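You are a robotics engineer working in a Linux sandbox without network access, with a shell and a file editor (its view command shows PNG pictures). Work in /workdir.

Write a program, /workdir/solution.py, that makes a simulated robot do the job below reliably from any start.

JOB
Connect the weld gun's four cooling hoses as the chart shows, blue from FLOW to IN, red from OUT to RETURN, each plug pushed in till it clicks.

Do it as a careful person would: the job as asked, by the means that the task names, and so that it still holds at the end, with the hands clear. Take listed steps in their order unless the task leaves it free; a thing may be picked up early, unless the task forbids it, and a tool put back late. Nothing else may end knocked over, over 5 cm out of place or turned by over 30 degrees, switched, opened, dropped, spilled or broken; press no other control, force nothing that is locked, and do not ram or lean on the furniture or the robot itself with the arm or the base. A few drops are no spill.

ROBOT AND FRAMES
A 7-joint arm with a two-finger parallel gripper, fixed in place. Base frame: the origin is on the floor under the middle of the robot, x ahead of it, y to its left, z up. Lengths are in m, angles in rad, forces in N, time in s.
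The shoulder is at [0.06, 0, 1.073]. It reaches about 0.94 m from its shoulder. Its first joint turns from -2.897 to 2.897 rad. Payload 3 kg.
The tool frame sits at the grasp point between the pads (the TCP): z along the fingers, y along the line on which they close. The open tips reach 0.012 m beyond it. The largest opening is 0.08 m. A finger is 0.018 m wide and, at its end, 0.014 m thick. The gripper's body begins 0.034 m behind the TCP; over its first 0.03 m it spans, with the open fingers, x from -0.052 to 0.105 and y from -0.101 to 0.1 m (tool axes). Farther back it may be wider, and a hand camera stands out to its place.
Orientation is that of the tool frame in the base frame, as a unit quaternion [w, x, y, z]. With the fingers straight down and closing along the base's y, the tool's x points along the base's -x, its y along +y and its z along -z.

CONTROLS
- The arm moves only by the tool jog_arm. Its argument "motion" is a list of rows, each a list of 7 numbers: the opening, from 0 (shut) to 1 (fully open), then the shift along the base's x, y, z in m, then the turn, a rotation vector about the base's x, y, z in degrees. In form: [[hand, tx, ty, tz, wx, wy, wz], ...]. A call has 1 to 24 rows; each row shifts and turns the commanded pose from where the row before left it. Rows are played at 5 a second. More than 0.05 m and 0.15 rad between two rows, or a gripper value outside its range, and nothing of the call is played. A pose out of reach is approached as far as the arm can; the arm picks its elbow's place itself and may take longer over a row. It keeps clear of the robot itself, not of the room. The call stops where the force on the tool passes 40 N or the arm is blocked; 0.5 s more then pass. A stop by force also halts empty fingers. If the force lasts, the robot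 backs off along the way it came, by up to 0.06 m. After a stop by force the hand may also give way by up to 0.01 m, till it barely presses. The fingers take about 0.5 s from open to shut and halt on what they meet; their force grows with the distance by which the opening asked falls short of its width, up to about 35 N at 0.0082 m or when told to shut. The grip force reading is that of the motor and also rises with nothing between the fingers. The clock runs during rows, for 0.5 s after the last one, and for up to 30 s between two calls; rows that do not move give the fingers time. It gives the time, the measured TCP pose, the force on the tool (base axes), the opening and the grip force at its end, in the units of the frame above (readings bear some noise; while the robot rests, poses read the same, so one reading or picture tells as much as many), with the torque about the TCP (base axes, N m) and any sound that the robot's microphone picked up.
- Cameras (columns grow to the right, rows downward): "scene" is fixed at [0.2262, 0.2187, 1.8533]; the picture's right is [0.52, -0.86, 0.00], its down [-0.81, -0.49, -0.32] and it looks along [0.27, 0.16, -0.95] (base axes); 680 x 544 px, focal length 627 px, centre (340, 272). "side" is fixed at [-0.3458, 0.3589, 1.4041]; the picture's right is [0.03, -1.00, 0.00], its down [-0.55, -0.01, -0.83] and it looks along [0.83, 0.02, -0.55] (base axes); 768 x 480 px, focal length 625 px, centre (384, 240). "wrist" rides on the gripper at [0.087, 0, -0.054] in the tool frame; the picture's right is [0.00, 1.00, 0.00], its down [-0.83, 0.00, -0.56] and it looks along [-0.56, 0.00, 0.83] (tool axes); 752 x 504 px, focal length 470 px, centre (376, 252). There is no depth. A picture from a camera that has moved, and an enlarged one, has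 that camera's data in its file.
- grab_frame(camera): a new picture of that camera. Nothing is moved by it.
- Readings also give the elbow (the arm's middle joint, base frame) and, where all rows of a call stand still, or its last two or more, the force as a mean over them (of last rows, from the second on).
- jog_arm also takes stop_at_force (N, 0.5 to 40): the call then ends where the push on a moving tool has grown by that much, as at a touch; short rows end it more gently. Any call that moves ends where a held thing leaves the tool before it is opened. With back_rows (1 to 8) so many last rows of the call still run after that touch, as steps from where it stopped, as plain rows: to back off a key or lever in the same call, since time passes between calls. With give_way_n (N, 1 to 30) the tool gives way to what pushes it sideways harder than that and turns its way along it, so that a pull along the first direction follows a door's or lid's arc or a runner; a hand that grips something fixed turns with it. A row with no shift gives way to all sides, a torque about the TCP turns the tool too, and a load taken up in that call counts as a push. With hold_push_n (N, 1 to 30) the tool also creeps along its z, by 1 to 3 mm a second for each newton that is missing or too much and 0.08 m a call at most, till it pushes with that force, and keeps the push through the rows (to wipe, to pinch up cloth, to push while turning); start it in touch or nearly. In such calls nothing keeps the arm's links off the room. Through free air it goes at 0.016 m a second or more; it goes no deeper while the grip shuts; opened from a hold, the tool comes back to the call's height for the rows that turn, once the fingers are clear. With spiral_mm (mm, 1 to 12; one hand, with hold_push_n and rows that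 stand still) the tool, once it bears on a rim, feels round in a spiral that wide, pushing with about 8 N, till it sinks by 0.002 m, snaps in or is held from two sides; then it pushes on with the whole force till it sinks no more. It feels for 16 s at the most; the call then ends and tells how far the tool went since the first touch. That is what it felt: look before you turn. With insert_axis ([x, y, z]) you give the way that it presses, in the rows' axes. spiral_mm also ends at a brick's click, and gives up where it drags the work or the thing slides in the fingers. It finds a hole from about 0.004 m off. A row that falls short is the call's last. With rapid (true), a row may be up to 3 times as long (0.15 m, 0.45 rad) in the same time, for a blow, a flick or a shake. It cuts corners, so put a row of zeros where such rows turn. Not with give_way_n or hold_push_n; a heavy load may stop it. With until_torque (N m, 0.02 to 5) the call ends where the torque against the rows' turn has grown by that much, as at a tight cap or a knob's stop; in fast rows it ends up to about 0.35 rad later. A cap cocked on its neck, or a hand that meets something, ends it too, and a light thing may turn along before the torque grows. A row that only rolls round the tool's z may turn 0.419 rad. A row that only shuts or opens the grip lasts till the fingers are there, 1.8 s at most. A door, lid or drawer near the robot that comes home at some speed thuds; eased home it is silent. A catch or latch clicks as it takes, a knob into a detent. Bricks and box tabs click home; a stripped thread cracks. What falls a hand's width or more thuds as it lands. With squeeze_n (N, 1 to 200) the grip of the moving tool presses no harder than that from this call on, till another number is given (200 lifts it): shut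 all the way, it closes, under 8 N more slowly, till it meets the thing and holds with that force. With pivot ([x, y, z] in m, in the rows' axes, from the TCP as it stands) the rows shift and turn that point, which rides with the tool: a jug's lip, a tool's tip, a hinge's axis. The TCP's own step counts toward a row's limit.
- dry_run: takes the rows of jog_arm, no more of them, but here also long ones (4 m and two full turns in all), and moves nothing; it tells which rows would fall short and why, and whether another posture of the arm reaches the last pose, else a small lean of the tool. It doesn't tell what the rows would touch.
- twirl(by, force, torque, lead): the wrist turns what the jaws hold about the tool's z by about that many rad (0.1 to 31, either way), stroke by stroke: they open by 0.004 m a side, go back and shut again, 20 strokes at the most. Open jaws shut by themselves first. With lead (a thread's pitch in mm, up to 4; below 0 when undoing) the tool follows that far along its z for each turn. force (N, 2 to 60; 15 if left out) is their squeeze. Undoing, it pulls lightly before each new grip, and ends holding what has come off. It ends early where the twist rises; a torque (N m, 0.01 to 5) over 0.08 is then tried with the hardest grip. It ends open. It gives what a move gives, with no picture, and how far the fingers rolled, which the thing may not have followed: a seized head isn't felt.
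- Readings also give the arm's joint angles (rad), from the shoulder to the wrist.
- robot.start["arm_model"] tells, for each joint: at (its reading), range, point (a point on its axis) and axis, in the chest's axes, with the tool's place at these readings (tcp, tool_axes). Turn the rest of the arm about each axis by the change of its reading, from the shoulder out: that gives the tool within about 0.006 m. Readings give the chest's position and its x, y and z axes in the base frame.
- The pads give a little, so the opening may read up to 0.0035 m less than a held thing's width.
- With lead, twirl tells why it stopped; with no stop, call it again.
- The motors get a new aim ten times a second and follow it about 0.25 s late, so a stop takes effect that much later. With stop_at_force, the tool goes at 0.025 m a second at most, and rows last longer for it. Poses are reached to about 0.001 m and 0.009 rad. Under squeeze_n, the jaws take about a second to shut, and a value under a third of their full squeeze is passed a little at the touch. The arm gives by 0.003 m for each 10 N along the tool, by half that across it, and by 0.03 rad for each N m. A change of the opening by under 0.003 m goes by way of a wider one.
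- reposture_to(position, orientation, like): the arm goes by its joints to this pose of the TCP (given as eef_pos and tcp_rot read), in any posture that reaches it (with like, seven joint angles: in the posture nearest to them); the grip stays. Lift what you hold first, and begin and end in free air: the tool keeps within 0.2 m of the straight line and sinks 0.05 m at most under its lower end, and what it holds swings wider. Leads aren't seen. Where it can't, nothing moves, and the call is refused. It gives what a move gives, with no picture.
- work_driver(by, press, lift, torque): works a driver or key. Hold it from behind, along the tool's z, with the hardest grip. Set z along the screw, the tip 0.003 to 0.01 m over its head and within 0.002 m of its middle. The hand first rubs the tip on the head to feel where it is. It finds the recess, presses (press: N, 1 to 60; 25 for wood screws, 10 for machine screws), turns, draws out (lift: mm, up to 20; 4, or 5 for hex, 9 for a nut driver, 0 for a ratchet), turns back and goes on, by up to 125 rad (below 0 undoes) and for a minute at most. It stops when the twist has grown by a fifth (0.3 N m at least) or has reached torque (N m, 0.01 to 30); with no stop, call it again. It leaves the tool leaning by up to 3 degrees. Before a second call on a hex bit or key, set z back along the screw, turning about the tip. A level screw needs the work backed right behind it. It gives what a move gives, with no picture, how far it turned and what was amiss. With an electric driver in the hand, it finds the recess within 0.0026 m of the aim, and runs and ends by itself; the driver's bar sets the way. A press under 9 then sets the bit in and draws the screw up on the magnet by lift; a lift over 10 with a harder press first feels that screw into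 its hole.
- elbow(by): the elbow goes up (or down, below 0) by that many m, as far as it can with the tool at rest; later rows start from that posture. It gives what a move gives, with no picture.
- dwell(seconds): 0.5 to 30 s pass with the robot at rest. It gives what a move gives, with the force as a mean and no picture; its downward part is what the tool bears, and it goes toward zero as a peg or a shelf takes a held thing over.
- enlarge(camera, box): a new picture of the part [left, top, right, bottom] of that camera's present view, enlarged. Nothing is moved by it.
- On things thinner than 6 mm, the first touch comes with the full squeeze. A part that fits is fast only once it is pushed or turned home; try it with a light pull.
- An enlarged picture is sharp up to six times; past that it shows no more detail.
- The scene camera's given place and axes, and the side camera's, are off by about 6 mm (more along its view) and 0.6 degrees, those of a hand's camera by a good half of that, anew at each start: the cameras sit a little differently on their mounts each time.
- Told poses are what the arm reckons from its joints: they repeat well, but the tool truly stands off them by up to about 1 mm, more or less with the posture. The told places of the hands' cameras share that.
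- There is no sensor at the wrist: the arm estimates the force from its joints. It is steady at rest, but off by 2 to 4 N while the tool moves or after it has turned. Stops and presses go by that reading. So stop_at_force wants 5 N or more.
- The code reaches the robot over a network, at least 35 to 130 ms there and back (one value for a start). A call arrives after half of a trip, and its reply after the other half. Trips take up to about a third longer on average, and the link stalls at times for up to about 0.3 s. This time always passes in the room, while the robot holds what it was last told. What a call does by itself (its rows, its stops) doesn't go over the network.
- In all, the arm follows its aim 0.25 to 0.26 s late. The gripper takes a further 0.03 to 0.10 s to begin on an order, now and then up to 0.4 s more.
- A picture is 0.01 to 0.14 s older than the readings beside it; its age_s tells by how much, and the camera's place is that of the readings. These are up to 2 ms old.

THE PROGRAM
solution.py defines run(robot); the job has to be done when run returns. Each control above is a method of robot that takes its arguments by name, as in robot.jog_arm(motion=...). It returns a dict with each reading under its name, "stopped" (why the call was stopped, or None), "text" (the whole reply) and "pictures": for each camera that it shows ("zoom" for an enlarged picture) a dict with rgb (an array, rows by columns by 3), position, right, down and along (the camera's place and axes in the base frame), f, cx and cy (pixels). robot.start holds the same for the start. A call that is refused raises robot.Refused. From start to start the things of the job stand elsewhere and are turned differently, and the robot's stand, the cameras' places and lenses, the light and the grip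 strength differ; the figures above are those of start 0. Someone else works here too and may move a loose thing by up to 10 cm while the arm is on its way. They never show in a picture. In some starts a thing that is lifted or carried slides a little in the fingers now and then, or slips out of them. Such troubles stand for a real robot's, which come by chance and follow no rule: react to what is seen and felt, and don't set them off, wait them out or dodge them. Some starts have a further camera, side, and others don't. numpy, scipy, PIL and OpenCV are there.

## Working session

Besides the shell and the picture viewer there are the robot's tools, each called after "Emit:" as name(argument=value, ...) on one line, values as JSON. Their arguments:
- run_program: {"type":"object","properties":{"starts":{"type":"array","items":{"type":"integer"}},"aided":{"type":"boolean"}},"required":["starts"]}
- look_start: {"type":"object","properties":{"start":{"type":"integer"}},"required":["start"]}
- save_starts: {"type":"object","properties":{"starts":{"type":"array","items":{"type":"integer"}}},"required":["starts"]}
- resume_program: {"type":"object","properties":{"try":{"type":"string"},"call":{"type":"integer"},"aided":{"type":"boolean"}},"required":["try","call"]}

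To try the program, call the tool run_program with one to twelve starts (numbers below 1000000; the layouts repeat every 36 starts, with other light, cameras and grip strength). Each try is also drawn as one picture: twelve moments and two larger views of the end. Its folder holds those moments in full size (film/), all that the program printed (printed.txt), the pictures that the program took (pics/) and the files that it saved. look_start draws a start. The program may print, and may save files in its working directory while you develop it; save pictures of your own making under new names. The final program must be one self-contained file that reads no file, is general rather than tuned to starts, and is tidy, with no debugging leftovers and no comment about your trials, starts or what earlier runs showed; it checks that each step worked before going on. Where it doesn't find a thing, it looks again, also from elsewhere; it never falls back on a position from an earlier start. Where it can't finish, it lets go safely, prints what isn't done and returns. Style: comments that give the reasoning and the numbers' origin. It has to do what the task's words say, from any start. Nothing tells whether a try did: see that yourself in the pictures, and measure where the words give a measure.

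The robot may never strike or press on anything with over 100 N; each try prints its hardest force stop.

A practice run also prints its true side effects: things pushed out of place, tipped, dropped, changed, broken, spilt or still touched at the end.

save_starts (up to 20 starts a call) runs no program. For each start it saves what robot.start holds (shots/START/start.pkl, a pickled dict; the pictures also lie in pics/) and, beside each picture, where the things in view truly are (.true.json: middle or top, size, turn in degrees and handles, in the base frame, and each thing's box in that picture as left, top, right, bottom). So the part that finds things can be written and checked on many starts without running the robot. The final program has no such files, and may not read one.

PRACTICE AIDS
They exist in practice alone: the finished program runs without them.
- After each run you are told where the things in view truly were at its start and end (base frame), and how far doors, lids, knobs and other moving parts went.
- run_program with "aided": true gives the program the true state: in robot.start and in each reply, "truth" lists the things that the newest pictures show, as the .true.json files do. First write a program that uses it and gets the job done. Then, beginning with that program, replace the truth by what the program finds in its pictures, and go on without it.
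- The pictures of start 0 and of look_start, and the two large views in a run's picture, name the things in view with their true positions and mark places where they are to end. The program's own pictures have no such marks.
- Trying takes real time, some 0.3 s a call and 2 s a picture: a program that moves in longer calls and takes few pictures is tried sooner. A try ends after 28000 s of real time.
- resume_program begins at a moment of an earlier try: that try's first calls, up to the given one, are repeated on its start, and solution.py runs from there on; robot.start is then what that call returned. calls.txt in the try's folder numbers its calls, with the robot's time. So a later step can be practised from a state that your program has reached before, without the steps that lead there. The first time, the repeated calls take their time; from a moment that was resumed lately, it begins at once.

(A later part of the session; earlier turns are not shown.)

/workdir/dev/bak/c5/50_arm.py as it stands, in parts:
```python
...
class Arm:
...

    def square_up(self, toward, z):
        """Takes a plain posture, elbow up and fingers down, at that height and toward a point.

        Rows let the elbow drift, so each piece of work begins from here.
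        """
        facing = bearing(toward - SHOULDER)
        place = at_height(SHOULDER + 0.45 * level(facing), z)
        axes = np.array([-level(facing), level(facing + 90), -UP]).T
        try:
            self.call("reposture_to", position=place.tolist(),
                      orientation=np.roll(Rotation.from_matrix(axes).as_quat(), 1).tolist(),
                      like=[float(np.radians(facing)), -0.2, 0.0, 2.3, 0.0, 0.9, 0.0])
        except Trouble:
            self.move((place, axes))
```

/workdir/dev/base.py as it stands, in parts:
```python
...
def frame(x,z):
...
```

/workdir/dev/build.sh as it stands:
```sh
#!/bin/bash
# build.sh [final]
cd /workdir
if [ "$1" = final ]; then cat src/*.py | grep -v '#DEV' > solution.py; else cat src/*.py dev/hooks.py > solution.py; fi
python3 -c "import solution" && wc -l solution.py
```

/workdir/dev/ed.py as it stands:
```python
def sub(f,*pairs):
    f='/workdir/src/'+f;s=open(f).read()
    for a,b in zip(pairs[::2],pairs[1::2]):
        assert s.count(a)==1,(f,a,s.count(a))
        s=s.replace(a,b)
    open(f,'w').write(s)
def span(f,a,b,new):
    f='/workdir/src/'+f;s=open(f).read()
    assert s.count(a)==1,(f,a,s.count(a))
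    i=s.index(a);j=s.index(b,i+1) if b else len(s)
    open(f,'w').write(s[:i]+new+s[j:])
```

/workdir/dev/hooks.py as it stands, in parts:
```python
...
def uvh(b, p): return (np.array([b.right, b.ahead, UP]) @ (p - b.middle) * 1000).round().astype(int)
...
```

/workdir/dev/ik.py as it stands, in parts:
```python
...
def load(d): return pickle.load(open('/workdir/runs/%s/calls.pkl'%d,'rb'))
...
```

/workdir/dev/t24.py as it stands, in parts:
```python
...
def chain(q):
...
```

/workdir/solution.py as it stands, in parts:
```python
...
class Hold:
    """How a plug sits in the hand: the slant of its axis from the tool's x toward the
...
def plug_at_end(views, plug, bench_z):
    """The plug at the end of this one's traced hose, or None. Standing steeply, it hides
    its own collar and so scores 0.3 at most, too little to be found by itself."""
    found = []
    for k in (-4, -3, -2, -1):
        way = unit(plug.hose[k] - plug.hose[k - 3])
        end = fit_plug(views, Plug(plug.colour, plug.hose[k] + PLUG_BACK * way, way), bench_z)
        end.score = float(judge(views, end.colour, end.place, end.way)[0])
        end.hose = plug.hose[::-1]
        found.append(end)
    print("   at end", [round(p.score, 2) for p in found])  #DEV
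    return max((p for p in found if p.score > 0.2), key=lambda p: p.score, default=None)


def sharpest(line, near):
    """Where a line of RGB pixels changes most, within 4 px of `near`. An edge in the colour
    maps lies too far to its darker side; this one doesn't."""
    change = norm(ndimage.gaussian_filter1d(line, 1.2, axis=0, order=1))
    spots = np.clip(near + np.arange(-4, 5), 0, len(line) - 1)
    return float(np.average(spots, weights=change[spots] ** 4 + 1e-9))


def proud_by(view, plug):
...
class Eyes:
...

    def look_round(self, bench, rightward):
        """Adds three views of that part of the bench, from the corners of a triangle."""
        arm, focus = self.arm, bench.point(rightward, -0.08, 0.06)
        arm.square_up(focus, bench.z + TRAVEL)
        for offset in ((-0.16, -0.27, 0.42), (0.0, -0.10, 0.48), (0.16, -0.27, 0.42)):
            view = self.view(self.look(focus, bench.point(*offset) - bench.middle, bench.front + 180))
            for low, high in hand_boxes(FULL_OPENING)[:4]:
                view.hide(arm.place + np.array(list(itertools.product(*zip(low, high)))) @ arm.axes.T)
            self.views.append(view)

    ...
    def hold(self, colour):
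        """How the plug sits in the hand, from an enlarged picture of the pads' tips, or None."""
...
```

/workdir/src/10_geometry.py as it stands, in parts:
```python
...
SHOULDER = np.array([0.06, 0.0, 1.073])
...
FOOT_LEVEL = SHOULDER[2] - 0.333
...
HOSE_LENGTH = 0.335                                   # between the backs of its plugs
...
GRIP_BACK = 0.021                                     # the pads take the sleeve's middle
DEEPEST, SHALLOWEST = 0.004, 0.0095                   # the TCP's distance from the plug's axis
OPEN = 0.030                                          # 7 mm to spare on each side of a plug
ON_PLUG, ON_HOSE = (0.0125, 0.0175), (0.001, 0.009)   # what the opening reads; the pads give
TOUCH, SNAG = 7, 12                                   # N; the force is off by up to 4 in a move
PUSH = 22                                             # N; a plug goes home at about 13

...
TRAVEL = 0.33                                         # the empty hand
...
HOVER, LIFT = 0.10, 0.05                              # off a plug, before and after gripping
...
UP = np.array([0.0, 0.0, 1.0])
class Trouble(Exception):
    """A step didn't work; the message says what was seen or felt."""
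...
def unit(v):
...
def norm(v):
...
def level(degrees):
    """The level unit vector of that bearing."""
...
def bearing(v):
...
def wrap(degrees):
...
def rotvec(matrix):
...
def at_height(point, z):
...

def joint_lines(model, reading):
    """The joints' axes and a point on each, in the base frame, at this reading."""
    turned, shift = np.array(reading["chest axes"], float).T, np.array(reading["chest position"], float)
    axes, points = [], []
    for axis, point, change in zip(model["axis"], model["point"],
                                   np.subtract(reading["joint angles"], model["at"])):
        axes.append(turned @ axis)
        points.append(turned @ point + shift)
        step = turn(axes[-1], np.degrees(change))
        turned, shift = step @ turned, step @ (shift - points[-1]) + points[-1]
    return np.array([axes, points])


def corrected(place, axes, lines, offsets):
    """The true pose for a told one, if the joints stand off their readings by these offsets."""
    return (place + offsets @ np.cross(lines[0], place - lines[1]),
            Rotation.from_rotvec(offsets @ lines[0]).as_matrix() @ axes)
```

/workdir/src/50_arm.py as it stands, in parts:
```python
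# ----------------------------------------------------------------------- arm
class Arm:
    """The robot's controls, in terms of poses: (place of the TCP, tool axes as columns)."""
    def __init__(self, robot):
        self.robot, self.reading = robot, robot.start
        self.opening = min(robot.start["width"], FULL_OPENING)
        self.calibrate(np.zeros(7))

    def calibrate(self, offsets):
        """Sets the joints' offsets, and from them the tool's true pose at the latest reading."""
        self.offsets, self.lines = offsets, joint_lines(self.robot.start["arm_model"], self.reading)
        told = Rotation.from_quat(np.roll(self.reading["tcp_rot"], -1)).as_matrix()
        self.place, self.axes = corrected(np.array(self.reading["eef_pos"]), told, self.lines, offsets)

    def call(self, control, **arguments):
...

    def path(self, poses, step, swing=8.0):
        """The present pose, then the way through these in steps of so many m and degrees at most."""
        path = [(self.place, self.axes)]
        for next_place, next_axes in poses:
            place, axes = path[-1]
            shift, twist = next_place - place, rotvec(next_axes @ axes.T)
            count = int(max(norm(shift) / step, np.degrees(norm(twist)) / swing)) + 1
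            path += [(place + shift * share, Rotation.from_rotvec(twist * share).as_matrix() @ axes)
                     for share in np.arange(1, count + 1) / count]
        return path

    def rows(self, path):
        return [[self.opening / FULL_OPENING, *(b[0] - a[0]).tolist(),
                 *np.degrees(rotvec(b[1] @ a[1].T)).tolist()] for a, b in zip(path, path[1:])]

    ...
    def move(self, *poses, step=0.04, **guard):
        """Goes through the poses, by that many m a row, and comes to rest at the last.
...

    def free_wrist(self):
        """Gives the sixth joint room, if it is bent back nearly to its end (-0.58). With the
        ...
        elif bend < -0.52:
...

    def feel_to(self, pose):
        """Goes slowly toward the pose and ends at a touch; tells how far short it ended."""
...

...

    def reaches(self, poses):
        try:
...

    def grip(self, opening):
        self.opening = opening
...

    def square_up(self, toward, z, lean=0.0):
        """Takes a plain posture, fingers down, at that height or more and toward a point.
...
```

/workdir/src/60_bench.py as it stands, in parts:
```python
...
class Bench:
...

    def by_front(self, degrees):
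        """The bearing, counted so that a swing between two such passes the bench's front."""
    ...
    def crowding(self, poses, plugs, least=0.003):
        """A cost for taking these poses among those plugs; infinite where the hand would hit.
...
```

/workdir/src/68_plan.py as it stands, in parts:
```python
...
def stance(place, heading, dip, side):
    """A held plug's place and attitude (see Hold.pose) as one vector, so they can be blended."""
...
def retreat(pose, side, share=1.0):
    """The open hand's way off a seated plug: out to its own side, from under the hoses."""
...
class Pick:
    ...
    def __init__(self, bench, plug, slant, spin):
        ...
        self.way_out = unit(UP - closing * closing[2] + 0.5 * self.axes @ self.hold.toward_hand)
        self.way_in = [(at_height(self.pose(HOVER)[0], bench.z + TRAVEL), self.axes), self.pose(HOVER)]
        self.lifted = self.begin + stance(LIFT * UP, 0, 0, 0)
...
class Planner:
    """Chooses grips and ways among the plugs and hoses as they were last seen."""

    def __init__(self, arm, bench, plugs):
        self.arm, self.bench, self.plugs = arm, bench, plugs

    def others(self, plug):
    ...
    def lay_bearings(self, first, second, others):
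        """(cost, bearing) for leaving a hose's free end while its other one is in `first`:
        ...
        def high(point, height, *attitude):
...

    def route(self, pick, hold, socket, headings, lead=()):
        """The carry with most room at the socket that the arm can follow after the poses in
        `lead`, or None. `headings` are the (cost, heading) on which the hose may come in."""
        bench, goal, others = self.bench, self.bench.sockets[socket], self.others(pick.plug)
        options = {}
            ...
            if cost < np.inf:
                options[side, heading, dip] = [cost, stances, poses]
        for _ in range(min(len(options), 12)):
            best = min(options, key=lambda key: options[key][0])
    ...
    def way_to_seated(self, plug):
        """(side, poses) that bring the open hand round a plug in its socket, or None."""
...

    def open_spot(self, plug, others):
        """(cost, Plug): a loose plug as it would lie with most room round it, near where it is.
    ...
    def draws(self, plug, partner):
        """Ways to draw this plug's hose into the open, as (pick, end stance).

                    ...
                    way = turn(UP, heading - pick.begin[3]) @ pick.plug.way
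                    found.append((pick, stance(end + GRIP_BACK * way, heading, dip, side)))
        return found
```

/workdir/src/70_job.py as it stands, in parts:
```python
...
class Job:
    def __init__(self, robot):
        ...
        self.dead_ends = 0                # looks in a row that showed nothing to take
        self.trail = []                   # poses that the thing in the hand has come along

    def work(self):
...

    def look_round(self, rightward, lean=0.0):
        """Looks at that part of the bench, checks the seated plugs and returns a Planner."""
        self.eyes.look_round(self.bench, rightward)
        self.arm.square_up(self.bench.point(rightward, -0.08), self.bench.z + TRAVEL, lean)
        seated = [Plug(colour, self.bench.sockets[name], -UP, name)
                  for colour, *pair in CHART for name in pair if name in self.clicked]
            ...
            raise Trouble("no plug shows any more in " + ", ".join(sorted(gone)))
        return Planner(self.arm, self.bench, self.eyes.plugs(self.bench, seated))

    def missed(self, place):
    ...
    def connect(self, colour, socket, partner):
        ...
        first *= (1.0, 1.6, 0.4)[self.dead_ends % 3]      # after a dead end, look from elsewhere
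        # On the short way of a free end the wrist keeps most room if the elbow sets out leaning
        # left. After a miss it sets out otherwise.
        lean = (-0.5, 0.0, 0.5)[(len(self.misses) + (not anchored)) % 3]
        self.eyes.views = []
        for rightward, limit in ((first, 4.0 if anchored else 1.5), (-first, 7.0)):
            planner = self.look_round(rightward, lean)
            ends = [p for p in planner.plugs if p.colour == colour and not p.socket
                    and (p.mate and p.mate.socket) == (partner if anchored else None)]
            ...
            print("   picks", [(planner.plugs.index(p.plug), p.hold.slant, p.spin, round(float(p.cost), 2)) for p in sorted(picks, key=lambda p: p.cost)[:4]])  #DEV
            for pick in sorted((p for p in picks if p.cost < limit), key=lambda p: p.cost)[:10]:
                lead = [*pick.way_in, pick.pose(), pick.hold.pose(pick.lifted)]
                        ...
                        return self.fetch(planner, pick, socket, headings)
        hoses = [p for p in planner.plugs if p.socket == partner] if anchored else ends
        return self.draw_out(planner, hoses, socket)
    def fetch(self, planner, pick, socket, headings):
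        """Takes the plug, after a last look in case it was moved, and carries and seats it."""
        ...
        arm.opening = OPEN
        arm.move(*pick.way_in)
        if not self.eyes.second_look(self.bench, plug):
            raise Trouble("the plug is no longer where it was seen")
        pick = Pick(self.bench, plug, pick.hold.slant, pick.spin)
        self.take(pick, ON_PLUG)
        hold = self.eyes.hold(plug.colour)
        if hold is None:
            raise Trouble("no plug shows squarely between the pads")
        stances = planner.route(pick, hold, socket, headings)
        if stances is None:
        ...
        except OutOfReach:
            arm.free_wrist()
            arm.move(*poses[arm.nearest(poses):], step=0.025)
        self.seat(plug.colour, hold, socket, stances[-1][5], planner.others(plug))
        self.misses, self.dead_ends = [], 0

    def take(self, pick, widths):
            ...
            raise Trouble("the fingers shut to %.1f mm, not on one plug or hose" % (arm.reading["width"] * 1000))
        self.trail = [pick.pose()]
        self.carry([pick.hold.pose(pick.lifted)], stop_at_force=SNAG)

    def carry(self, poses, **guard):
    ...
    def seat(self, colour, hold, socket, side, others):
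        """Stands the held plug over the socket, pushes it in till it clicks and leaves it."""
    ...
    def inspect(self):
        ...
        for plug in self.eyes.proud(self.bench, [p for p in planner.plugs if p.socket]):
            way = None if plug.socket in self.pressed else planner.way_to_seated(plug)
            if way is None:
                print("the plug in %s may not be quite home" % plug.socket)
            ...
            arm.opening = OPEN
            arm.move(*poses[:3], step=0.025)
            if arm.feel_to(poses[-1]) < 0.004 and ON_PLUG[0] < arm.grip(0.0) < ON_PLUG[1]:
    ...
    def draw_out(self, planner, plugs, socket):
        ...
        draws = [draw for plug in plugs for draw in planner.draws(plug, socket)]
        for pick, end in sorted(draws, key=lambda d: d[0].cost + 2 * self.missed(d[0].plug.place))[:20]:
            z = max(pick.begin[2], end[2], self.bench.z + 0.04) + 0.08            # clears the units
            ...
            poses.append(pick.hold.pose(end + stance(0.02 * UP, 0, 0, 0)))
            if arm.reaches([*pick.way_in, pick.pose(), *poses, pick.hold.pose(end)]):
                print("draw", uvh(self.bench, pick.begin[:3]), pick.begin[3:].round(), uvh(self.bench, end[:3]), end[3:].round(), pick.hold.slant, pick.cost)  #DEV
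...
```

```bash
cd /workdir && cat > dev/ik3.py <<'E'
from ik import *
import time
class KB(K):
    def fkb(s,Q):
        n=len(Q);R=np.tile(np.eye(3),(n,1,1));t=np.zeros((n,3));A=[];P=[]
        for a,p,d in zip(s.ax,s.pt,(Q-s.at).T):
            A.append(R@a);P.append(R@p+t)
            R=R@Ro.from_rotvec(np.outer(d,a)).as_matrix();t=P[-1]-R@p
        p=R@s.tcp+t;A=np.stack(A,1);P=np.stack(P,1)
        return p,R@s.R,np.concatenate([np.cross(A,p[:,None]-P),A],2).transpose(0,2,1),P
    def step(s,Q,p,R,n=2,lam=1e-4):
        for _ in range(n):
            p0,R0,J,P=s.fkb(Q);e=np.c_[p-p0,Ro.from_matrix(R@R0.transpose(0,2,1)).as_rotvec()]
            dq=(J.transpose(0,2,1)@np.linalg.solve(J@J.transpose(0,2,1)+lam*np.eye(6),e[...,None]))[...,0]
            Q=Q+dq/np.maximum(1,np.linalg.norm(dq,axis=1,keepdims=True)/.5)
        return Q,e,P
    def track(s,Q,path):
        H=[Q];E=[];Z=[]
        for p,R in path:
            Q,e,P=s.step(Q,p,R);H.append(Q);E.append(np.linalg.norm(e,axis=1));Z.append(P[:,3,2])
        H=np.array(H);m=np.minimum(H-s.rng[:,0],s.rng[:,1]-H)
        return H,m.min((0,2)),np.max(E,0),np.min(Z,0),np.linalg.norm(np.diff(H,axis=0),axis=2).max(0)
def pose(r): return np.array(r['eef_pos']),Ro.from_quat(np.roll(r['tcp_rot'],-1)).as_matrix()
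def carries(d):
    s,J=load(d);k=KB(s);path=None;last=s
    for i,(c,a,r) in enumerate(J):
        if c=='reposture_to': path=[];q0=np.array(r['joint angles']);p0=pose(r);i0=i+1
        if c=='jog_arm' and path is not None:
            p,R=pose(last);seg=[]
            for w in a['motion']:
                p=p+w[1:4];R=Ro.from_rotvec(np.radians(w[4:])).as_matrix()@R
                if not path or np.linalg.norm(p-path[-1][0])>.012 or np.linalg.norm(R-path[-1][1])>.1: path.append((p,R))
            if 'spiral_mm' in a: yield k,i0,q0,p0,path,np.array(r['joint angles']);path=None
        if r['joint angles']: last=r
if __name__=='__main__':
  for d in sys.argv[1:]:
    for k,i0,q0,p0,path,q1 in carries(d):
        f=np.arctan2(p0[0][1],p0[0][0]-.06);L=np.arange(-1.5,1.51,.25)
        Q=np.array([[f-l,-.2,l,2.3,0,.9,0] for l in L]+[q0]);Q=k.step(Q,*p0,n=8)[0]
        t=time.time();H,m,E,Z,V=k.track(Q,path);t=time.time()-t
        print(d[4:],i0,len(path),'%.2fs'%t,'real',q1.round(1),'pred',H[-1,-1].round(1),'%.2f |'%m[-1],' '.join('%4.1f'%x for x in m[:-1]))
E
cd dev && python3 ik3.py 046_start3601 046_start29 046_start3976
```

```text
start3601 50 94 0.04s real [-1.1 -1.3  2.1  1.4  0.2  1.   1.6] pred [-1.1 -1.3  2.1  1.5  0.2  1.   1.7] 0.27 | -0.7 -0.7 -0.7 -0.5 -0.2  0.0  0.3  0.3  0.0 -0.7 -0.7 -0.7 -0.7
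start3601 78 39 0.02s real [ 0.3  1.   0.4  1.7 -0.9 -0.3  0.1] pred [ 0.3  1.   0.5  1.8 -0.9 -0.3  0.1] 0.04 | -0.5 -0.5  0.1  0.1  0.0  0.0 -0.1  0.0  0.1  0.2  0.3  0.3  0.3
start3601 104 62 0.02s real [ 0.   1.1  0.5  1.2  0.5  1.1 -2. ] pred [-0.   1.   0.5  1.2  0.5  1.1 -2. ] 0.65 |  0.5  0.5  0.5  0.6  0.6  0.6  0.6  0.6  0.5  0.4  0.3  0.3  0.3
start3601 131 41 0.02s real [ 1.1  0.9 -0.4  1.6  2.7  0.3 -2.5] pred [ 1.1  0.8 -0.3  1.6  2.7  0.3 -2.5] 0.14 |  0.3  0.3  0.2  0.2  0.2  0.1 -0.0 -0.1 -0.1 -0.0 -0.0 -0.0 -0.0
start3601 157 72 0.03s real [ 0.2  0.8  0.6  1.9  1.3  0.4 -2.2] pred [ 0.2  0.7  0.6  1.9  1.2  0.4 -2.2] 0.65 |  0.6  0.6  0.6  0.7  0.6  0.6  0.6  0.6  0.4  0.4  0.4  0.4  0.4
start3601 215 43 0.02s real [ 1.5  1.2 -0.4  1.  -0.5  1.3  2. ] pred [ 1.3  1.1 -0.2  1.  -0.7  1.3  2. ] -0.09 |  0.4  0.4  0.3  0.2  0.1  0.0 -0.1 -0.1 -0.2 -0.3 -0.3  0.3  0.3
start3601 242 112 0.04s real [ 2.8 -1.3 -2.   1.7 -0.3  0.6 -1.5] pred [ 2.8 -1.3 -2.   1.8 -0.3  0.7 -1.4] -0.10 | -3.3 -3.3 -0.4 -0.4  0.0 -0.0 -0.1 -0.1 -0.2 -0.2 -0.2 -0.2 -0.2
start3601 276 56 0.02s real [ 0.7  0.7 -0.2  1.8  2.3  0.6 -2.5] pred [ 0.7  0.7 -0.2  1.8  2.3  0.5 -2.4] 0.09 | -0.2 -0.2  0.2  0.1  0.1  0.1  0.0 -0.0 -0.0 -0.1 -0.4 -0.3 -0.3
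start29 50 60 0.02s real [-1.2 -1.2  2.1  1.7  0.2  1.1  1.8] pred [ 0.8  0.7  0.3  1.6 -1.   1.4  2.5] -0.54 |  0.2  0.3  0.3 -0.4 -0.5 -0.5 -0.5 -0.6 -0.6 -0.7 -0.1  0.1  0.1
start29 78 43 0.02s real [ 0.7  0.7 -0.1  1.8  1.9  0.6 -2.3] pred [ 0.8  0.7 -0.2  1.8  1.9  0.6 -2.2] 0.54 | -0.3 -1.0 -0.8 -0.5  0.5  0.5  0.4 -0.0  0.0  0.1  0.1  0.1  0.1
start29 141 105 0.04s real [ 2.7 -1.4 -2.2  1.1 -0.1  1.2 -1.8] pred [ 2.7 -1.3 -2.2  1.1 -0.   1.2 -1.8] 0.12 | -3.1 -3.1 -0.3 -0.1  0.0  0.2  0.2  0.2  0.1  0.1  0.1  0.1  0.0
start29 172 46 0.02s real [ 0.8  0.8 -0.2  1.7  2.2  0.4 -2.3] pred [ 0.8  0.7 -0.2  1.8  2.1  0.4 -2.2] 0.65 | -0.1 -0.1  0.7  0.7  0.7  0.6  0.6  0.6  0.6  0.1  0.2  0.2  0.2
start29 200 75 0.03s real [-0.   0.7  0.6  2.   1.4  0.3 -2.4] pred [-0.5  1.5  1.5  1.7  1.9 -0.6 -3.5] -0.09 |  0.3  0.3  0.3  0.3  0.4  0.4 -0.1 -0.0  0.0 -0.0 -1.8 -1.8 -1.8
start29 232 41 0.02s real [ 1.6  1.1 -0.8  1.5 -0.2  1.   1.9] pred [ 1.7  1.  -0.9  1.5 -0.2  1.   1.9] 0.21 |  0.3  0.3  0.4  0.4  0.2  0.1 -0.0 -0.1 -0.2 -0.2 -0.2 -0.2 -0.2
start29 257 71 0.03s real [ 2.4 -1.4 -2.   2.  -2.5  0.6  1.2] pred [ 3.2 -0.7 -2.7  2.2  0.1 -0.6 -0.4] -0.34 | -1.0 -0.5 -0.5 -0.5 -0.5 -0.4 -0.4 -0.3 -0.2 -0.1  0.3  0.4  0.4
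start29 284 44 0.02s real [ 0.4  0.7 -0.1  1.7  2.   0.5 -2.3] pred [-0.5  1.1  1.   1.9  0.3 -0.2 -1.4] -0.09 |  0.2  0.2  0.2 -0.2 -0.1 -0.1 -0.1 -0.1 -0.1 -0.2 -0.2  0.2  0.2
start3976 42 61 0.02s real [-1.  -1.3  2.   1.5  0.3  1.4  1.9] pred [ 1.   0.8  0.4  1.5 -0.9  1.6  2.6] -0.72 | -0.6 -0.6  0.1  0.1 -0.6 -0.7 -0.7 -0.8 -0.8 -0.2  0.0  0.1  0.1
start3976 194 46 0.02s real [ 0.1  0.8  0.7  1.9  0.8  0.6 -2.2] pred [-2.  -0.7  2.6  1.9  1.5  1.2 -2.4] 0.07 | -0.0 -0.0 -0.0  0.0  0.1  0.0 -0.0 -1.0  0.1 -0.7 -0.8 -0.8 -0.8
start3976 410 65 0.03s real [ 2.6 -1.2 -2.2  1.6  0.1  1.1 -2. ] pred [ 2.8 -1.  -2.4  1.6  0.3  1.1 -2.1] 0.09 |  0.3  0.3  0.3  0.2  0.1  0.4  0.4  0.4  0.4  0.2  0.2  0.2  0.2
start3976 437 43 0.02s real [ 1.3  0.7 -0.6  2.   2.4  0.5 -2.3] pred [ 1.4  0.7 -0.7  2.1  2.4  0.5 -2.2] 0.47 | -0.3 -0.3 -0.2 -0.1  0.5  0.4  0.4  0.4  0.3  0.2  0.2  0.2  0.2
start3976 463 63 0.02s real [-0.6  1.5  1.1  2.2 -2.   0.2  0.2] pred [ 1.1  0.9 -0.6  2.1 -1.1 -1.1  0.6] -0.51 | -0.2 -0.2 -0.2 -0.2 -0.2 -0.4 -0.5 -0.1 -0.2  0.3  0.3 -0.2 -0.2
start3976 490 45 0.02s real [ 1.9  1.1 -0.9  1.5 -0.1  1.1  1.9] pred [ 1.9  1.  -0.8  1.5 -0.2  1.1  2. ] 0.06 |  0.3  0.3  0.4  0.3  0.1 -0.1 -0.2 -0.3 -0.3 -0.4 -0.4 -0.4 -0.4
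start3976 555 95 0.04s real [ 1.6  0.7 -0.8  2.2  2.9  0.5 -2.4] pred [-1.1 -1.   2.   2.3  2.6  0.6 -1.8] 0.20 | -0.4 -0.4 -0.4 -0.1 -0.2 -0.3 -0.4 -0.5  0.2  0.2  0.2 -0.3 -0.3
start3976 590 43 0.02s real [ 1.2  0.7 -0.7  2.1  2.3  0.7 -2.3] pred [-0.6  1.2  1.3  2.2  0.8 -0.6 -1.9] -0.43 | -0.7 -0.7 -0.5  0.0 -0.0 -0.0 -0.1 -0.1 -0.4 -0.3 -0.3 -0.2 -0.2
```

```bash
cd /workdir && cat > dev/ik4.py <<'E'
from ik3 import *
from scipy import ndimage
rs=np.random.default_rng(0)
for d in sys.argv[1:]:
    for k,i0,q0,p0,path,q1 in carries(d):
        f=np.arctan2(p0[0][1],p0[0][0]-.06);L=np.arange(-2.4,2.41,.1)
        Q=np.array([[f-l,-.2,l,2.3,0,.9,0] for l in L]);Q=k.step(Q,*p0,n=8)[0]
        H,m,E,Z,V=k.track(Q,path);mm=ndimage.minimum_filter1d(m,3);b=mm.argmax()
        top=max(i for i,(p,R) in enumerate(path[:np.argmin([p[2] for p,_ in path])]) if p[2]>1.06)
        S=rs.uniform(k.rng[:,0],k.rng[:,1],(3000,7));S,e,P=k.step(S,*path[top],n=25)
        ok=(np.linalg.norm(e,axis=1)<1e-3)&((S>k.rng[:,0])&(S<k.rng[:,1])).all(1)&(P[:,3,2]>1.05);S=S[ok]
        nv=np.linalg.svd(k.fkb(S)[2])[2][:,-1]
        r=[k.track(S+a*nv,path[top:]) for a in (0,-.12,.12)];m2=np.min([x[1] for x in r],0)-(r[0][3]<1.05);c=m2.argmax()
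        m3=m2-(S[:,1]<-.3);c3=m3.argmax()
        print(d[9:],i0,'lean %.1f m %.2f z %.2f v %.1f'%(L[b],mm[b],Z[b],V[b]),'| free %.2f z %.2f v %.1f'%(m2[c],r[0][3][c],r[0][4][c]),S[c].round(1),r[0][0][-1,c].round(1),'%.2f'%m3[c3])
print(Q[::4].round(2))
E
cd dev && python3 ik4.py 046_start3601 046_start29 046_start3976
```

```text
3601 50 lean 0.2 m 0.25 z 1.10 v 0.2 | free 0.31 z 1.11 v 0.2 [ 0.6  0.1  0.4  2.  -0.7  1.4 -1. ] [-1.1 -1.3  2.   1.5  0.3  1.   1.6] 0.31
3601 78 lean 1.9 m 0.34 z 1.17 v 0.4 | free 0.53 z 1.18 v 0.4 [-0.7 -0.9  1.2  2.3  1.   1.3 -1. ] [-1.5 -1.1  2.2  1.7  2.2  0.8 -1.8] 0.47
3601 104 lean -0.3 m 0.65 z 1.16 v 0.2 | free 0.69 z 1.17 v 0.2 [ 0.4  0.5 -0.2  1.5 -0.7  0.9 -1.6] [ 0.   1.   0.4  1.2  0.5  1.1 -2. ] 0.69
3601 131 lean -1.6 m 0.25 z 1.21 v 0.4 | free 0.30 z 1.16 v 0.3 [ 2.1  0.7 -1.8  2.1  0.7  1.3 -0.6] [ 1.6  1.1 -1.   1.7  2.6  0.5 -1.8] 0.30
3601 157 lean -0.8 m 0.65 z 1.17 v 0.2 | free 0.76 z 1.20 v 0.2 [ 0.6  0.4 -0.4  1.8 -0.7  0.8 -1.6] [ 0.4  0.7  0.4  1.9  1.4  0.5 -2.2] 0.76
3601 215 lean -1.5 m 0.36 z 1.10 v 0.3 | free 0.35 z 1.10 v 0.3 [ 2.1  0.2 -0.9  1.9  0.   0.9  0.8] [ 1.7  1.4 -1.   1.   0.2  1.2  1.7] 0.35
3601 242 lean -0.5 m -0.01 z 1.04 v 0.3 | free 0.25 z 1.13 v 0.5 [-0.6 -0.9  1.6  1.9  1.7  1.5  1.4] [ 1.2  0.9 -0.8  1.7  1.6  1.4 -2.3] -0.04
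3601 276 lean -0.9 m 0.14 z 1.26 v 0.3 | free 0.19 z 1.18 v 0.2 [ 1.8  0.8 -1.6  1.8  0.6  1.8 -2.3] [ 1.3  0.9 -0.9  1.9  2.4  0.8 -2.1] 0.19
29 50 lean -0.9 m 0.34 z 1.12 v 0.2 | free 0.31 z 1.12 v 0.2 [ 0.9  0.3 -1.   1.8  0.8  1.7  0.7] [ 2.   1.3 -1.2  1.7  0.4  1.1  1.7] 0.31
29 78 lean -0.6 m 0.54 z 1.27 v 0.6 | free 0.58 z 1.24 v 0.4 [ 2.1  0.6 -1.9  2.2  0.8  1.2 -1.7] [ 1.2  0.8 -0.7  1.9  2.   0.8 -2.1] 0.58
29 141 lean -0.1 m 0.19 z 1.07 v 0.3 | free 0.19 z 1.13 v 0.3 [-0.6 -1.1  1.2  2.3  1.6  2.   1. ] [ 0.2  1.1 -0.2  1.   1.   1.4 -2.2] 0.19
29 172 lean -1.0 m 0.66 z 1.24 v 0.4 | free 0.79 z 1.26 v 0.3 [ 0.5  0.1 -0.2  1.9  0.2  1.2 -1. ] [ 0.5  0.7  0.   1.7  2.1  0.3 -2.3] 0.79
29 200 lean -0.2 m 0.40 z 1.07 v 0.6 | free 0.40 z 1.07 v 0.6 [ 0.1  0.8 -0.1  1.1 -0.6  0.8 -2. ] [-0.2  0.7  0.8  2.1  1.3  0.2 -2.3] 0.40
29 232 lean -0.9 m 0.39 z 1.13 v 0.3 | free 0.40 z 1.13 v 0.3 [ 1.6 -0.3 -0.7  2.3  0.   1.   0.4] [ 1.8  1.3 -1.1  1.5  0.3  1.   1.6] 0.40
29 257 lean 1.4 m 0.37 z 1.23 v 0.7 | free 0.40 z 1.20 v 0.2 [-0.5 -0.6  1.4  2.1  1.3  1.6  1. ] [-1.6 -1.   2.1  2.1  2.5  0.7 -1.8] 0.37
29 284 lean -1.9 m 0.25 z 1.19 v 0.9 | free 0.36 z 1.11 v 0.3 [ 1.4  0.9 -1.5  1.8  0.9  0.9 -1.7] [ 0.9  0.8 -0.7  1.8  2.1  0.8 -2.1] 0.36
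3976 42 lean 1.6 m 0.13 z 1.15 v 0.3 | free 0.26 z 1.10 v 0.2 [-0.6 -0.3  0.9  2.3  0.7  1.7  0.5] [-0.9 -1.4  1.8  1.5  0.5  1.4  1.8] 0.23
3976 194 lean -0.5 m 0.06 z 1.27 v 1.0 | free 0.20 z 1.20 v 0.2 [-0.2 -1.2  0.9  2.7  1.2  1.2 -0.9] [-1.8 -0.9  2.3  1.9  1.7  1.4 -2.4] 0.13
3976 410 lean 0.6 m 0.42 z 1.24 v 0.5 | free 0.45 z 1.15 v 0.2 [-0.4 -1.1  1.3  2.4  0.3  1.2 -1.8] [-0.2  0.9  0.5  1.6  0.6  1.2 -2.2] 0.40
3976 437 lean -0.5 m 0.46 z 1.28 v 0.3 | free 0.46 z 1.28 v 0.3 [ 1.1 -0.2 -0.7  2.3  0.2  1.3 -0.8] [ 1.4  0.7 -0.7  2.1  2.4  0.5 -2.2] 0.46
3976 463 lean 0.8 m 0.30 z 1.19 v 0.6 | free 0.33 z 1.15 v 0.3 [-0.7  0.7  2.1  2.4 -1.   1.9 -0.5] [-0.5  1.2  1.   2.2 -1.9  0.1  0.4] 0.33
3976 490 lean -1.0 m 0.35 z 1.12 v 0.3 | free 0.36 z 1.12 v 0.3 [ 2.  -0.3 -0.9  2.3  0.   1.   0.2] [ 2.1  1.3 -1.2  1.5  0.4  1.1  1.7] 0.36
3976 555 lean 0.5 m 0.20 z 1.20 v 0.3 | free 0.20 z 1.21 v 0.3 [-0.1 -0.1  0.4  2.3 -0.9  0.8 -1.4] [-1.1 -1.   2.   2.3  2.6  0.6 -1.8] 0.20
3976 590 lean 1.9 m 0.21 z 1.15 v 0.7 | free 0.31 z 1.14 v 0.2 [ 1.6  1.  -1.8  2.   1.   1.5 -1.9] [ 1.6  1.  -1.1  2.2  2.3  1.  -2. ] 0.31
[[ 2.93  0.4  -2.38  2.38  0.31  1.09 -0.25]
 [ 2.64  0.56 -2.15  2.36  0.51  1.16 -0.4 ]
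 [ 1.58 -0.48 -0.9   2.37 -0.41  1.12  0.32]
 [ 1.53 -0.45 -0.86  2.37 -0.38  1.11  0.3 ]
 [ 1.33 -0.38 -0.68  2.38 -0.26  1.08  0.21]
 [ 0.98 -0.31 -0.36  2.38 -0.12  1.05  0.09]
 [ 0.6  -0.29 -0.    2.39  0.    1.05 -0.  ]
 [ 0.22 -0.31  0.36  2.38  0.13  1.05 -0.1 ]
 [-0.13 -0.38  0.68  2.38  0.27  1.08 -0.22]
 [-0.33 -0.45  0.86  2.37  0.38  1.11 -0.3 ]
 [-0.37 -0.47  0.89  2.37  0.41  1.12 -0.33]
 [-1.44  0.56  2.15  2.36 -0.5   1.16  0.4 ]
 [-1.72  0.4   2.38  2.38 -0.31  1.09  0.24]]
```

```bash
cd /workdir && cat > src/48_chain.py <<'E'
# ----------------------------------------------------------------------- arm
class Chain:
    """The arm's model, for many postures (rows of joint angles) at once."""

    def __init__(self, start):
        model, chest = start["arm_model"], np.array(start["chest axes"], float)
        self.at, self.axes = np.array(model["at"]), unit(model["axis"]) @ chest
        *self.points, self.tcp = np.array([*model["point"], model["tcp"]]) @ chest + start["chest position"]
        self.tool = (np.array(model["tool_axes"]) @ chest).T
        self.low, self.high = np.array(model["range"]).T
        self.high[3] -= 0.15              # with the elbow folded right in, the arm meets itself

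    def frames(self, postures):
        """The tool's places and axes, the joints' axes and a point on each, in the base frame."""
        turned, shift = np.tile(np.eye(3), (len(postures), 1, 1)), np.zeros(3)
        axes, points = [], []
        for axis, point, change in zip(self.axes, self.points, (postures - self.at).T):
            axes.append(turned @ axis)
            points.append(turned @ point + shift)
            turned = turned @ Rotation.from_rotvec(np.outer(change, axis)).as_matrix()
            shift = points[-1] - turned @ point
        return turned @ self.tcp + shift, turned @ self.tool, np.stack(axes, 1), np.stack(points, 1)

    def errors(self, postures, pose):
        """The shift and turn left to go to the pose, what each joint does about it, and the wrist."""
        places, tools, axes, points = self.frames(postures)
        error = np.c_[pose[0] - places, rotvec(pose[1] @ tools.transpose(0, 2, 1))]
        return error, np.dstack([np.cross(axes, places[:, None] - points), axes]), points[:, 4]

    def toward(self, postures, pose, rounds):
        """Takes the postures to the pose with the least turning of joints, as rows do.

        Also tells the room that each then has: how far its tightest joint is from its end.
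        A wrist whose housing nears the bench counts likewise, and a missed pose as no room.
        """
        for _ in range(rounds):
            error, effects, _ = self.errors(postures, pose)
            damped = effects.transpose(0, 2, 1) @ effects + 1e-4 * np.eye(6)
            step = (effects @ np.linalg.solve(damped, error[..., None]))[..., 0]
            postures = postures + step / np.maximum(2 * norm(step), 1)[:, None]
        error, _, wrist = self.errors(postures, pose)
        room = np.c_[postures - self.low, self.high - postures, 5 * (wrist[:, 2] - FOOT_LEVEL - 0.06)].min(1)
        return postures, np.where(norm(error) < 0.004, room, -np.inf)

    def room(self, postures, path):
        """The least room along the path, setting out in each of the postures."""
        least = np.full(len(postures), np.inf)
        for pose in path:
            postures, room = self.toward(postures, pose, 2)
            least = np.minimum(least, room)
        return least

    def ways_to_begin(self, path):
        """Postures at the path's first pose, and the room along it from each, even if the
        arm strays by 0.12 rad in the one way that it can with the tool at rest."""
        seeds = np.random.default_rng(0).uniform(self.low, self.high, (600, 7))
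        postures, room = self.toward(seeds, path[0], 20)
        postures = postures[room > 0]
        if not len(postures):
            return postures, np.empty(0)
        postures = postures[np.unique(np.round(postures / 0.25), axis=0, return_index=True)[1]]
        stray = 0.12 * np.linalg.svd(self.errors(postures, path[0])[1])[0][..., -1]
        room = self.room(np.vstack([postures - stray, postures, postures + stray]), path)
        return postures, room.reshape(3, -1).min(0)


def in_steps(poses, step, swing=8.0):
    """The way through these poses, in steps of so many m and degrees at most."""
    path = [poses[0]]
    for (place, axes), (next_place, next_axes) in zip(poses, poses[1:]):
        shift, twist = next_place - place, rotvec(next_axes @ axes.T)
        count = int(max(norm(shift) / step, np.degrees(norm(twist)) / swing)) + 1
        path += [(place + shift * share, Rotation.from_rotvec(twist * share).as_matrix() @ axes)
                 for share in np.arange(1, count + 1) / count]
    return path


E
python3 - <<'E'
exec(open('/workdir/dev/ed.py').read())
span('10_geometry.py','def joint_lines(','def corrected(','')
sub('50_arm.py','''# ----------------------------------------------------------------------- arm
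''','',
'''        self.robot, self.reading = robot, robot.start
''','''        self.robot, self.reading, self.chain = robot, robot.start, Chain(robot.start)
''',
'''        self.offsets, self.lines = offsets, joint_lines(self.robot.start["arm_model"], self.reading)
''','''        self.offsets, self.posture = offsets, np.array([self.reading["joint angles"]])
        self.lines = np.vstack(self.chain.frames(self.posture)[2:])
''')
span('50_arm.py','    def path(self','    def rows(','''    def path(self, poses, step, swing=8.0):
        return in_steps([(self.place, self.axes), *poses], step, swing)

''')
span('50_arm.py','    def free_wrist(','    def feel_to(','')
span('50_arm.py','    def reaches(','    def grip(','''    def reaches(self, poses, room=-np.inf):
        """Whether the arm can follow these poses from here, with that much room in each joint."""
        if self.chain.room(self.posture, self.path(poses, 0.04))[0] < room:
            print("      tight", self.chain.room(self.posture, self.path(poses, 0.04)))  #DEV
            return False
        try:
            reply = self.call("dry_run", motion=self.rows(self.path(poses, 4.0, 360.0)))
        except Trouble:                   # a way too long to be tried is too long to be taken
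            print("dry refused")  #DEV
            return False
        return "would fall short" not in reply["text"]

    def reposture(self, pose, like):
        """Goes by the joints to the pose, in about that posture; tells whether there was a way."""
        try:
            self.call("reposture_to", position=pose[0].tolist(), like=[float(q) for q in like],
                      orientation=np.roll(Rotation.from_matrix(pose[1]).as_quat(), 1).tolist())
        except Trouble:
            print("   reposture refused", np.round(like, 1))  #DEV
            return False
        return True

    def set_out(self, poses, room):
        """Goes to the first pose, in a posture from which the arm can follow the others with
        that much room in each joint; tells whether there was one."""
        postures, rooms = self.chain.ways_to_begin(in_steps(poses, 0.04))
        merits = np.minimum(rooms, 0.4) - 0.03 * norm(postures - self.posture)
        left = rooms > room
        print("      room %.2f of %d" % (rooms.max(initial=-9), len(rooms)))  #DEV
        while left.any():
            best = postures[left][merits[left].argmax()]
            if self.reposture(poses[0], best):
                print("      set out", best.round(1), "off %.2f" % norm(best - self.posture[0]), "room %.2f %.2f" % (rooms[left][merits[left].argmax()], self.chain.room(self.posture, self.path(poses, 0.04))[0]))  #DEV
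                return self.reaches(poses[1:])
            left &= norm(postures - best) > 0.7
        return False

''')
span('50_arm.py','    def square_up(',None,'''    def square_up(self, toward, z):
        """Takes a plain posture, elbow up and fingers down, at that height or more and toward
        a point. Where there is no way to one place, there mostly is to another near it."""
        facing = bearing(toward - SHOULDER)
        axes = np.array([-level(facing), level(facing + 90), -UP]).T
        for reach, rise in ((0.45, 0.0), (0.45, 0.1), (0.38, 0.05), (0.52, 0.1), (0.45, 0.2)):
            pose = at_height(SHOULDER + reach * level(facing), z + rise), axes
            if self.reposture(pose, [np.radians(facing), -0.2, 0.0, 2.3, 0.0, 0.9, 0.0]):
                return
        with contextlib.suppress(OutOfReach):
            self.move(pose)


''')
sub('60_bench.py','''    def by_front(self''','''    def above(self, pose):
        """Where to set out for a pose: high enough that a move by the joints, which may sag by
        0.05, clears the hoses, and in easy reach."""
        out = at_height(pose[0] - SHOULDER, 0.0)
        return at_height(SHOULDER + unit(out) * min(norm(out), 0.65), self.z + TRAVEL + 0.05), pose[1]

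    def by_front(self''')
sub('68_plan.py','''[(at_height(self.pose(HOVER)[0], bench.z + TRAVEL), self.axes), self.pose(HOVER)]''','''[bench.above(self.pose(HOVER)), self.pose(HOVER), self.pose()]''',
'''    def __init__(self, arm, bench, plugs):
        self.arm, self.bench, self.plugs = arm, bench, plugs
''','''    def __init__(self, bench, plugs):
        self.bench, self.plugs = bench, plugs
''',
'''    def route(self, pick, hold, socket, headings, lead=()):
        """The carry with most room at the socket that the arm can follow after the poses in
        `lead`, or None. `headings` are the (cost, heading) on which the hose may come in."""
''','''    def routes(self, pick, hold, socket, headings):
        """Unlike ways into the socket, as (side, poses), those with most room there first.
        `headings` are the (cost, heading) on which the hose may come in."""
''','''[cost, stances, poses]
''','''[cost, poses]
''')
span('68_plan.py','        for _ in range(min(len(options), 12)):','    def open_spot(','''        found = []
        for _ in range(min(len(options), 10)):
            best = min(options, key=lambda key: options[key][0])
            found.append((best[0], options.pop(best)[1]))
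            for key, option in options.items():
                option[0] += 0.2 * np.sum(np.abs(np.subtract(key, best)) < 8)
        return found

    def ways_to_seated(self, plug):
        """Ways to bring the open hand round a plug in its socket, as (side, poses), best first."""
        others, options = [p for p in self.plugs if p is not plug], []
        for slant, side in itertools.product((42, 48), self.bench.front + np.arange(-100, 101, 5)):
            home = Hold(slant, DEEPEST).pose(stance(plug.place, 0, 90, side))
            poses = [retreat(home, side, share) for share in (1.0, 0.6, 0.3, 0.0)]
            cost = self.bench.crowding(poses, others) + (wrap(side - bearing(SHOULDER - plug.place)) / 90) ** 2
            options.append((cost, side, [self.bench.above(poses[0]), *poses]))
        return [option[1:] for option in sorted(options, key=lambda option: option[0]) if option[0] < np.inf]

''')
sub('70_job.py','''rightward, lean=0.0):''','''rightward):''',
'''        self.arm.square_up(self.bench.point(rightward, -0.08), self.bench.z + TRAVEL, lean)
''','',
'Planner(self.arm, self.bench,','Planner(self.bench,',
'''        # On the short way of a free end the wrist keeps most room if the elbow sets out leaning
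        # left. After a miss it sets out otherwise.
        lean = (-0.5, 0.0, 0.5)[(len(self.misses) + (not anchored)) % 3]
''','',
'''        for rightward, limit in ((first, 4.0 if anchored else 1.5), (-first, 7.0)):
            planner = self.look_round(rightward, lean)
''','''        for rightward, limit, rooms in ((first, 4.0 if anchored else 1.5, [ROOM]), (-first, 7.0, [ROOM, 0.0])):
            planner = self.look_round(rightward)
''')
span('70_job.py','            for pick in sorted((p for p in picks if p.cost < limit)','        hoses = [p for','''            picks = sorted((p for p in picks if p.cost < limit), key=lambda p: p.cost)[:10]
            for room, pick in itertools.product(rooms, picks):
                lead = [*pick.way_in, pick.hold.pose(pick.lifted)]
                if (self.arm.chain.ways_to_begin(in_steps(lead, 0.04))[1] > room).any():
                    headings = [(0.0, inward)] if anchored else [
                        (cost, aim + 180) for cost, aim in planner.lay_bearings(socket, partner,
                                                                                planner.others(pick.plug))]
                    if any(self.arm.set_out(lead + poses, room)
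                           for _, poses in planner.routes(pick, pick.hold, socket, headings)):
                        return self.fetch(planner, pick, socket, headings)
''')
sub('70_job.py','''        arm.move(*pick.way_in)
        if not''','''        arm.move(pick.pose(HOVER))
        if not''')
span('70_job.py','        stances = planner.route(pick, hold','        self.misses, self.dead_ends = [], 0','''        routes = planner.routes(pick, hold, socket, headings)
        side, poses = next((route for room in (ROOM / 2, -np.inf) for route in routes
                            if arm.reaches(route[1], room)), (None, None))
        if poses is None:
            raise Trouble("the plug sits in the hand so that it can't be seated")
        print("   route side %.0f" % (side - self.bench.front - 90), "no", [r[1] is poses for r in routes].index(True), "room %.2f" % arm.chain.room(arm.posture, arm.path(poses, 0.04))[0])  #DEV
        self.carry(poses[:-1])
        self.seat(plug.colour, hold, socket, side, planner.others(plug))
''')
sub('70_job.py','''            arm.free_wrist()
''','','''            way = None if plug.socket in self.pressed else planner.way_to_seated(plug)
''','''            ways = [] if plug.socket in self.pressed else planner.ways_to_seated(plug)
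            way = next((way for way in ways if arm.set_out(way[1], 0.0)), None)
''','''arm.move(*poses[:3], step=0.025)''','''arm.move(*poses[1:3], step=0.025)''',
'''            if arm.reaches([*pick.way_in, pick.pose(), *poses, pick.hold.pose(end)]):''','''            if arm.set_out([*pick.way_in, *poses, pick.hold.pose(end)], ROOM / 2):''',
'''                arm.move(*pick.way_in)
''','''                arm.move(pick.pose(HOVER))
''')
sub('10_geometry.py','''PUSH = 22 ''','''ROOM = 0.15                                           # rad; a joint's play for feeling into a bore
PUSH = 22 ''')
E
dev/build.sh; grep -n "joint_lines\|\.route(\|way_to_seated\|way_in" src/*.py dev/lib.py dev/hooks.py; python3 - <<'E'
import sys;sys.path.insert(0,'/workdir');sys.path.insert(0,'/workdir/dev')
import solution as S,time,numpy as np
from ik3 import *
for d in ('046_start3976',):
    s,J=load(d);c=S.Chain(s)
    Q=np.array([r['joint angles'] for _,_,r in J if r['joint angles']]);P=np.array([r['eef_pos'] for _,_,r in J if r['joint angles']])
    print('model err',np.percentile(np.linalg.norm(c.frames(Q)[0]-P,axis=1),[50,95,100])*1000)
    for k,i0,q0,p0,path,q1 in carries(d):
        top=max(i for i,(p,R) in enumerate(path[:np.argmin([p[2] for p,_ in path])]) if p[2]>1.06)
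        t=time.time();Q,r=c.ways_to_begin(path[top:]);print(len(Q),r.max().round(2),Q[r.argmax()].round(1),round(time.time()-t,2))
E
```

```text
1603 solution.py
src/68_plan.py:65:        self.way_in = [bench.above(self.pose(HOVER)), self.pose(HOVER), self.pose()]
src/70_job.py:72:                lead = [*pick.way_in, pick.hold.pose(pick.lifted)]
src/70_job.py:202:            if arm.set_out([*pick.way_in, *poses, pick.hold.pose(end)], ROOM / 2):
model err [0.573 1.112 1.576]
76 0.24 [-0.6 -0.3  0.9  2.3  0.7  1.7  0.5] 0.22
54 0.05 [-0.2 -1.2  0.9  2.7  1.2  1.2 -0.9] 0.17
67 0.31 [-0.4 -1.2  1.3  2.4  0.4  1.2 -1.9] 0.21
79 0.4 [ 1.9  0.9 -1.9  2.2  0.9  1.8 -1.4] 0.19
65 0.18 [-0.6  0.7  2.1  2.4 -1.   1.9 -0.5] 0.2
70 0.31 [-1.1  0.3  2.2  2.3 -0.   1.   0.2] 0.2
80 0.05 [-0.1 -0.1  0.4  2.3 -0.9  0.8 -1.4] 0.34
94 0.3 [ 1.6  1.1 -1.8  1.9  1.   1.5 -1.9] 0.21
```

```bash
cd /workdir && python3 - <<'E'
exec(open('/workdir/dev/ed.py').read())
sub('48_chain.py','self.high[3] -= 0.15 ','self.high[3] -= 0.1  ')
sub('68_plan.py','''into the open, as (pick, end stance).''','''into the open, as (pick, poses).''',
'''                    found.append((pick, stance(end + GRIP_BACK * way, heading, dip, side)))
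        return found
''','''                    poses = self.hop(pick, stance(end + GRIP_BACK * way, heading, dip, side))
                    if plug.socket:       # never so far from the seated plug as to tug at it
                        root = plug.hose[0]
                        leash = max(norm(point - root), 0.75 * share * HOSE_LENGTH)
                        poses = [(root + unit(p - root) * min(norm(p - root), leash), axes) for p, axes in poses]
                    found.append((pick, poses))
        return found

    def hop(self, pick, end):
        """Poses from a pick up, across and down to that stance, high enough to clear the units."""
        z = max(pick.begin[2], end[2], self.bench.z + 0.04) + 0.08
        across = [np.r_[at_height(s, z), s[3:]] for s in (pick.begin, (pick.begin + end) / 2, end)]
        return [pick.hold.pose(s) for s in (*across, end + stance(0.02 * UP, 0, 0, 0), end)]
''')
span('70_job.py','        for pick, end in sorted(draws','                self.trail = []\n                arm.grip(OPEN)','''        for pick, (*poses, end) in sorted(draws, key=lambda d: d[0].cost + 2 * self.missed(d[0].plug.place))[:20]:
            if arm.set_out([*pick.way_in, *poses, end], ROOM / 2):
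                print("draw", uvh(self.bench, pick.begin[:3]), pick.begin[3:].round(), uvh(self.bench, end[0]), pick.hold.slant, round(pick.cost, 2))  #DEV
                self.misses.append(pick.plug.place)
                arm.opening = OPEN
                arm.move(pick.pose(HOVER))
                self.take(pick, ON_HOSE)
                self.carry(poses, stop_at_force=SNAG)
                arm.feel_to(end)
''')
sub('70_job.py','''        self.trail = [pick.pose()]
        self.carry([pick.hold.pose(pick.lifted)], stop_at_force=SNAG)
''','''        self.trail = [pick.pose()]
''','''        self.take(pick, ON_PLUG)
''','''        self.take(pick, ON_PLUG)
        self.carry([pick.hold.pose(pick.lifted)], stop_at_force=SNAG)
''')
E
dev/build.sh
```

```text
1611 solution.py
```

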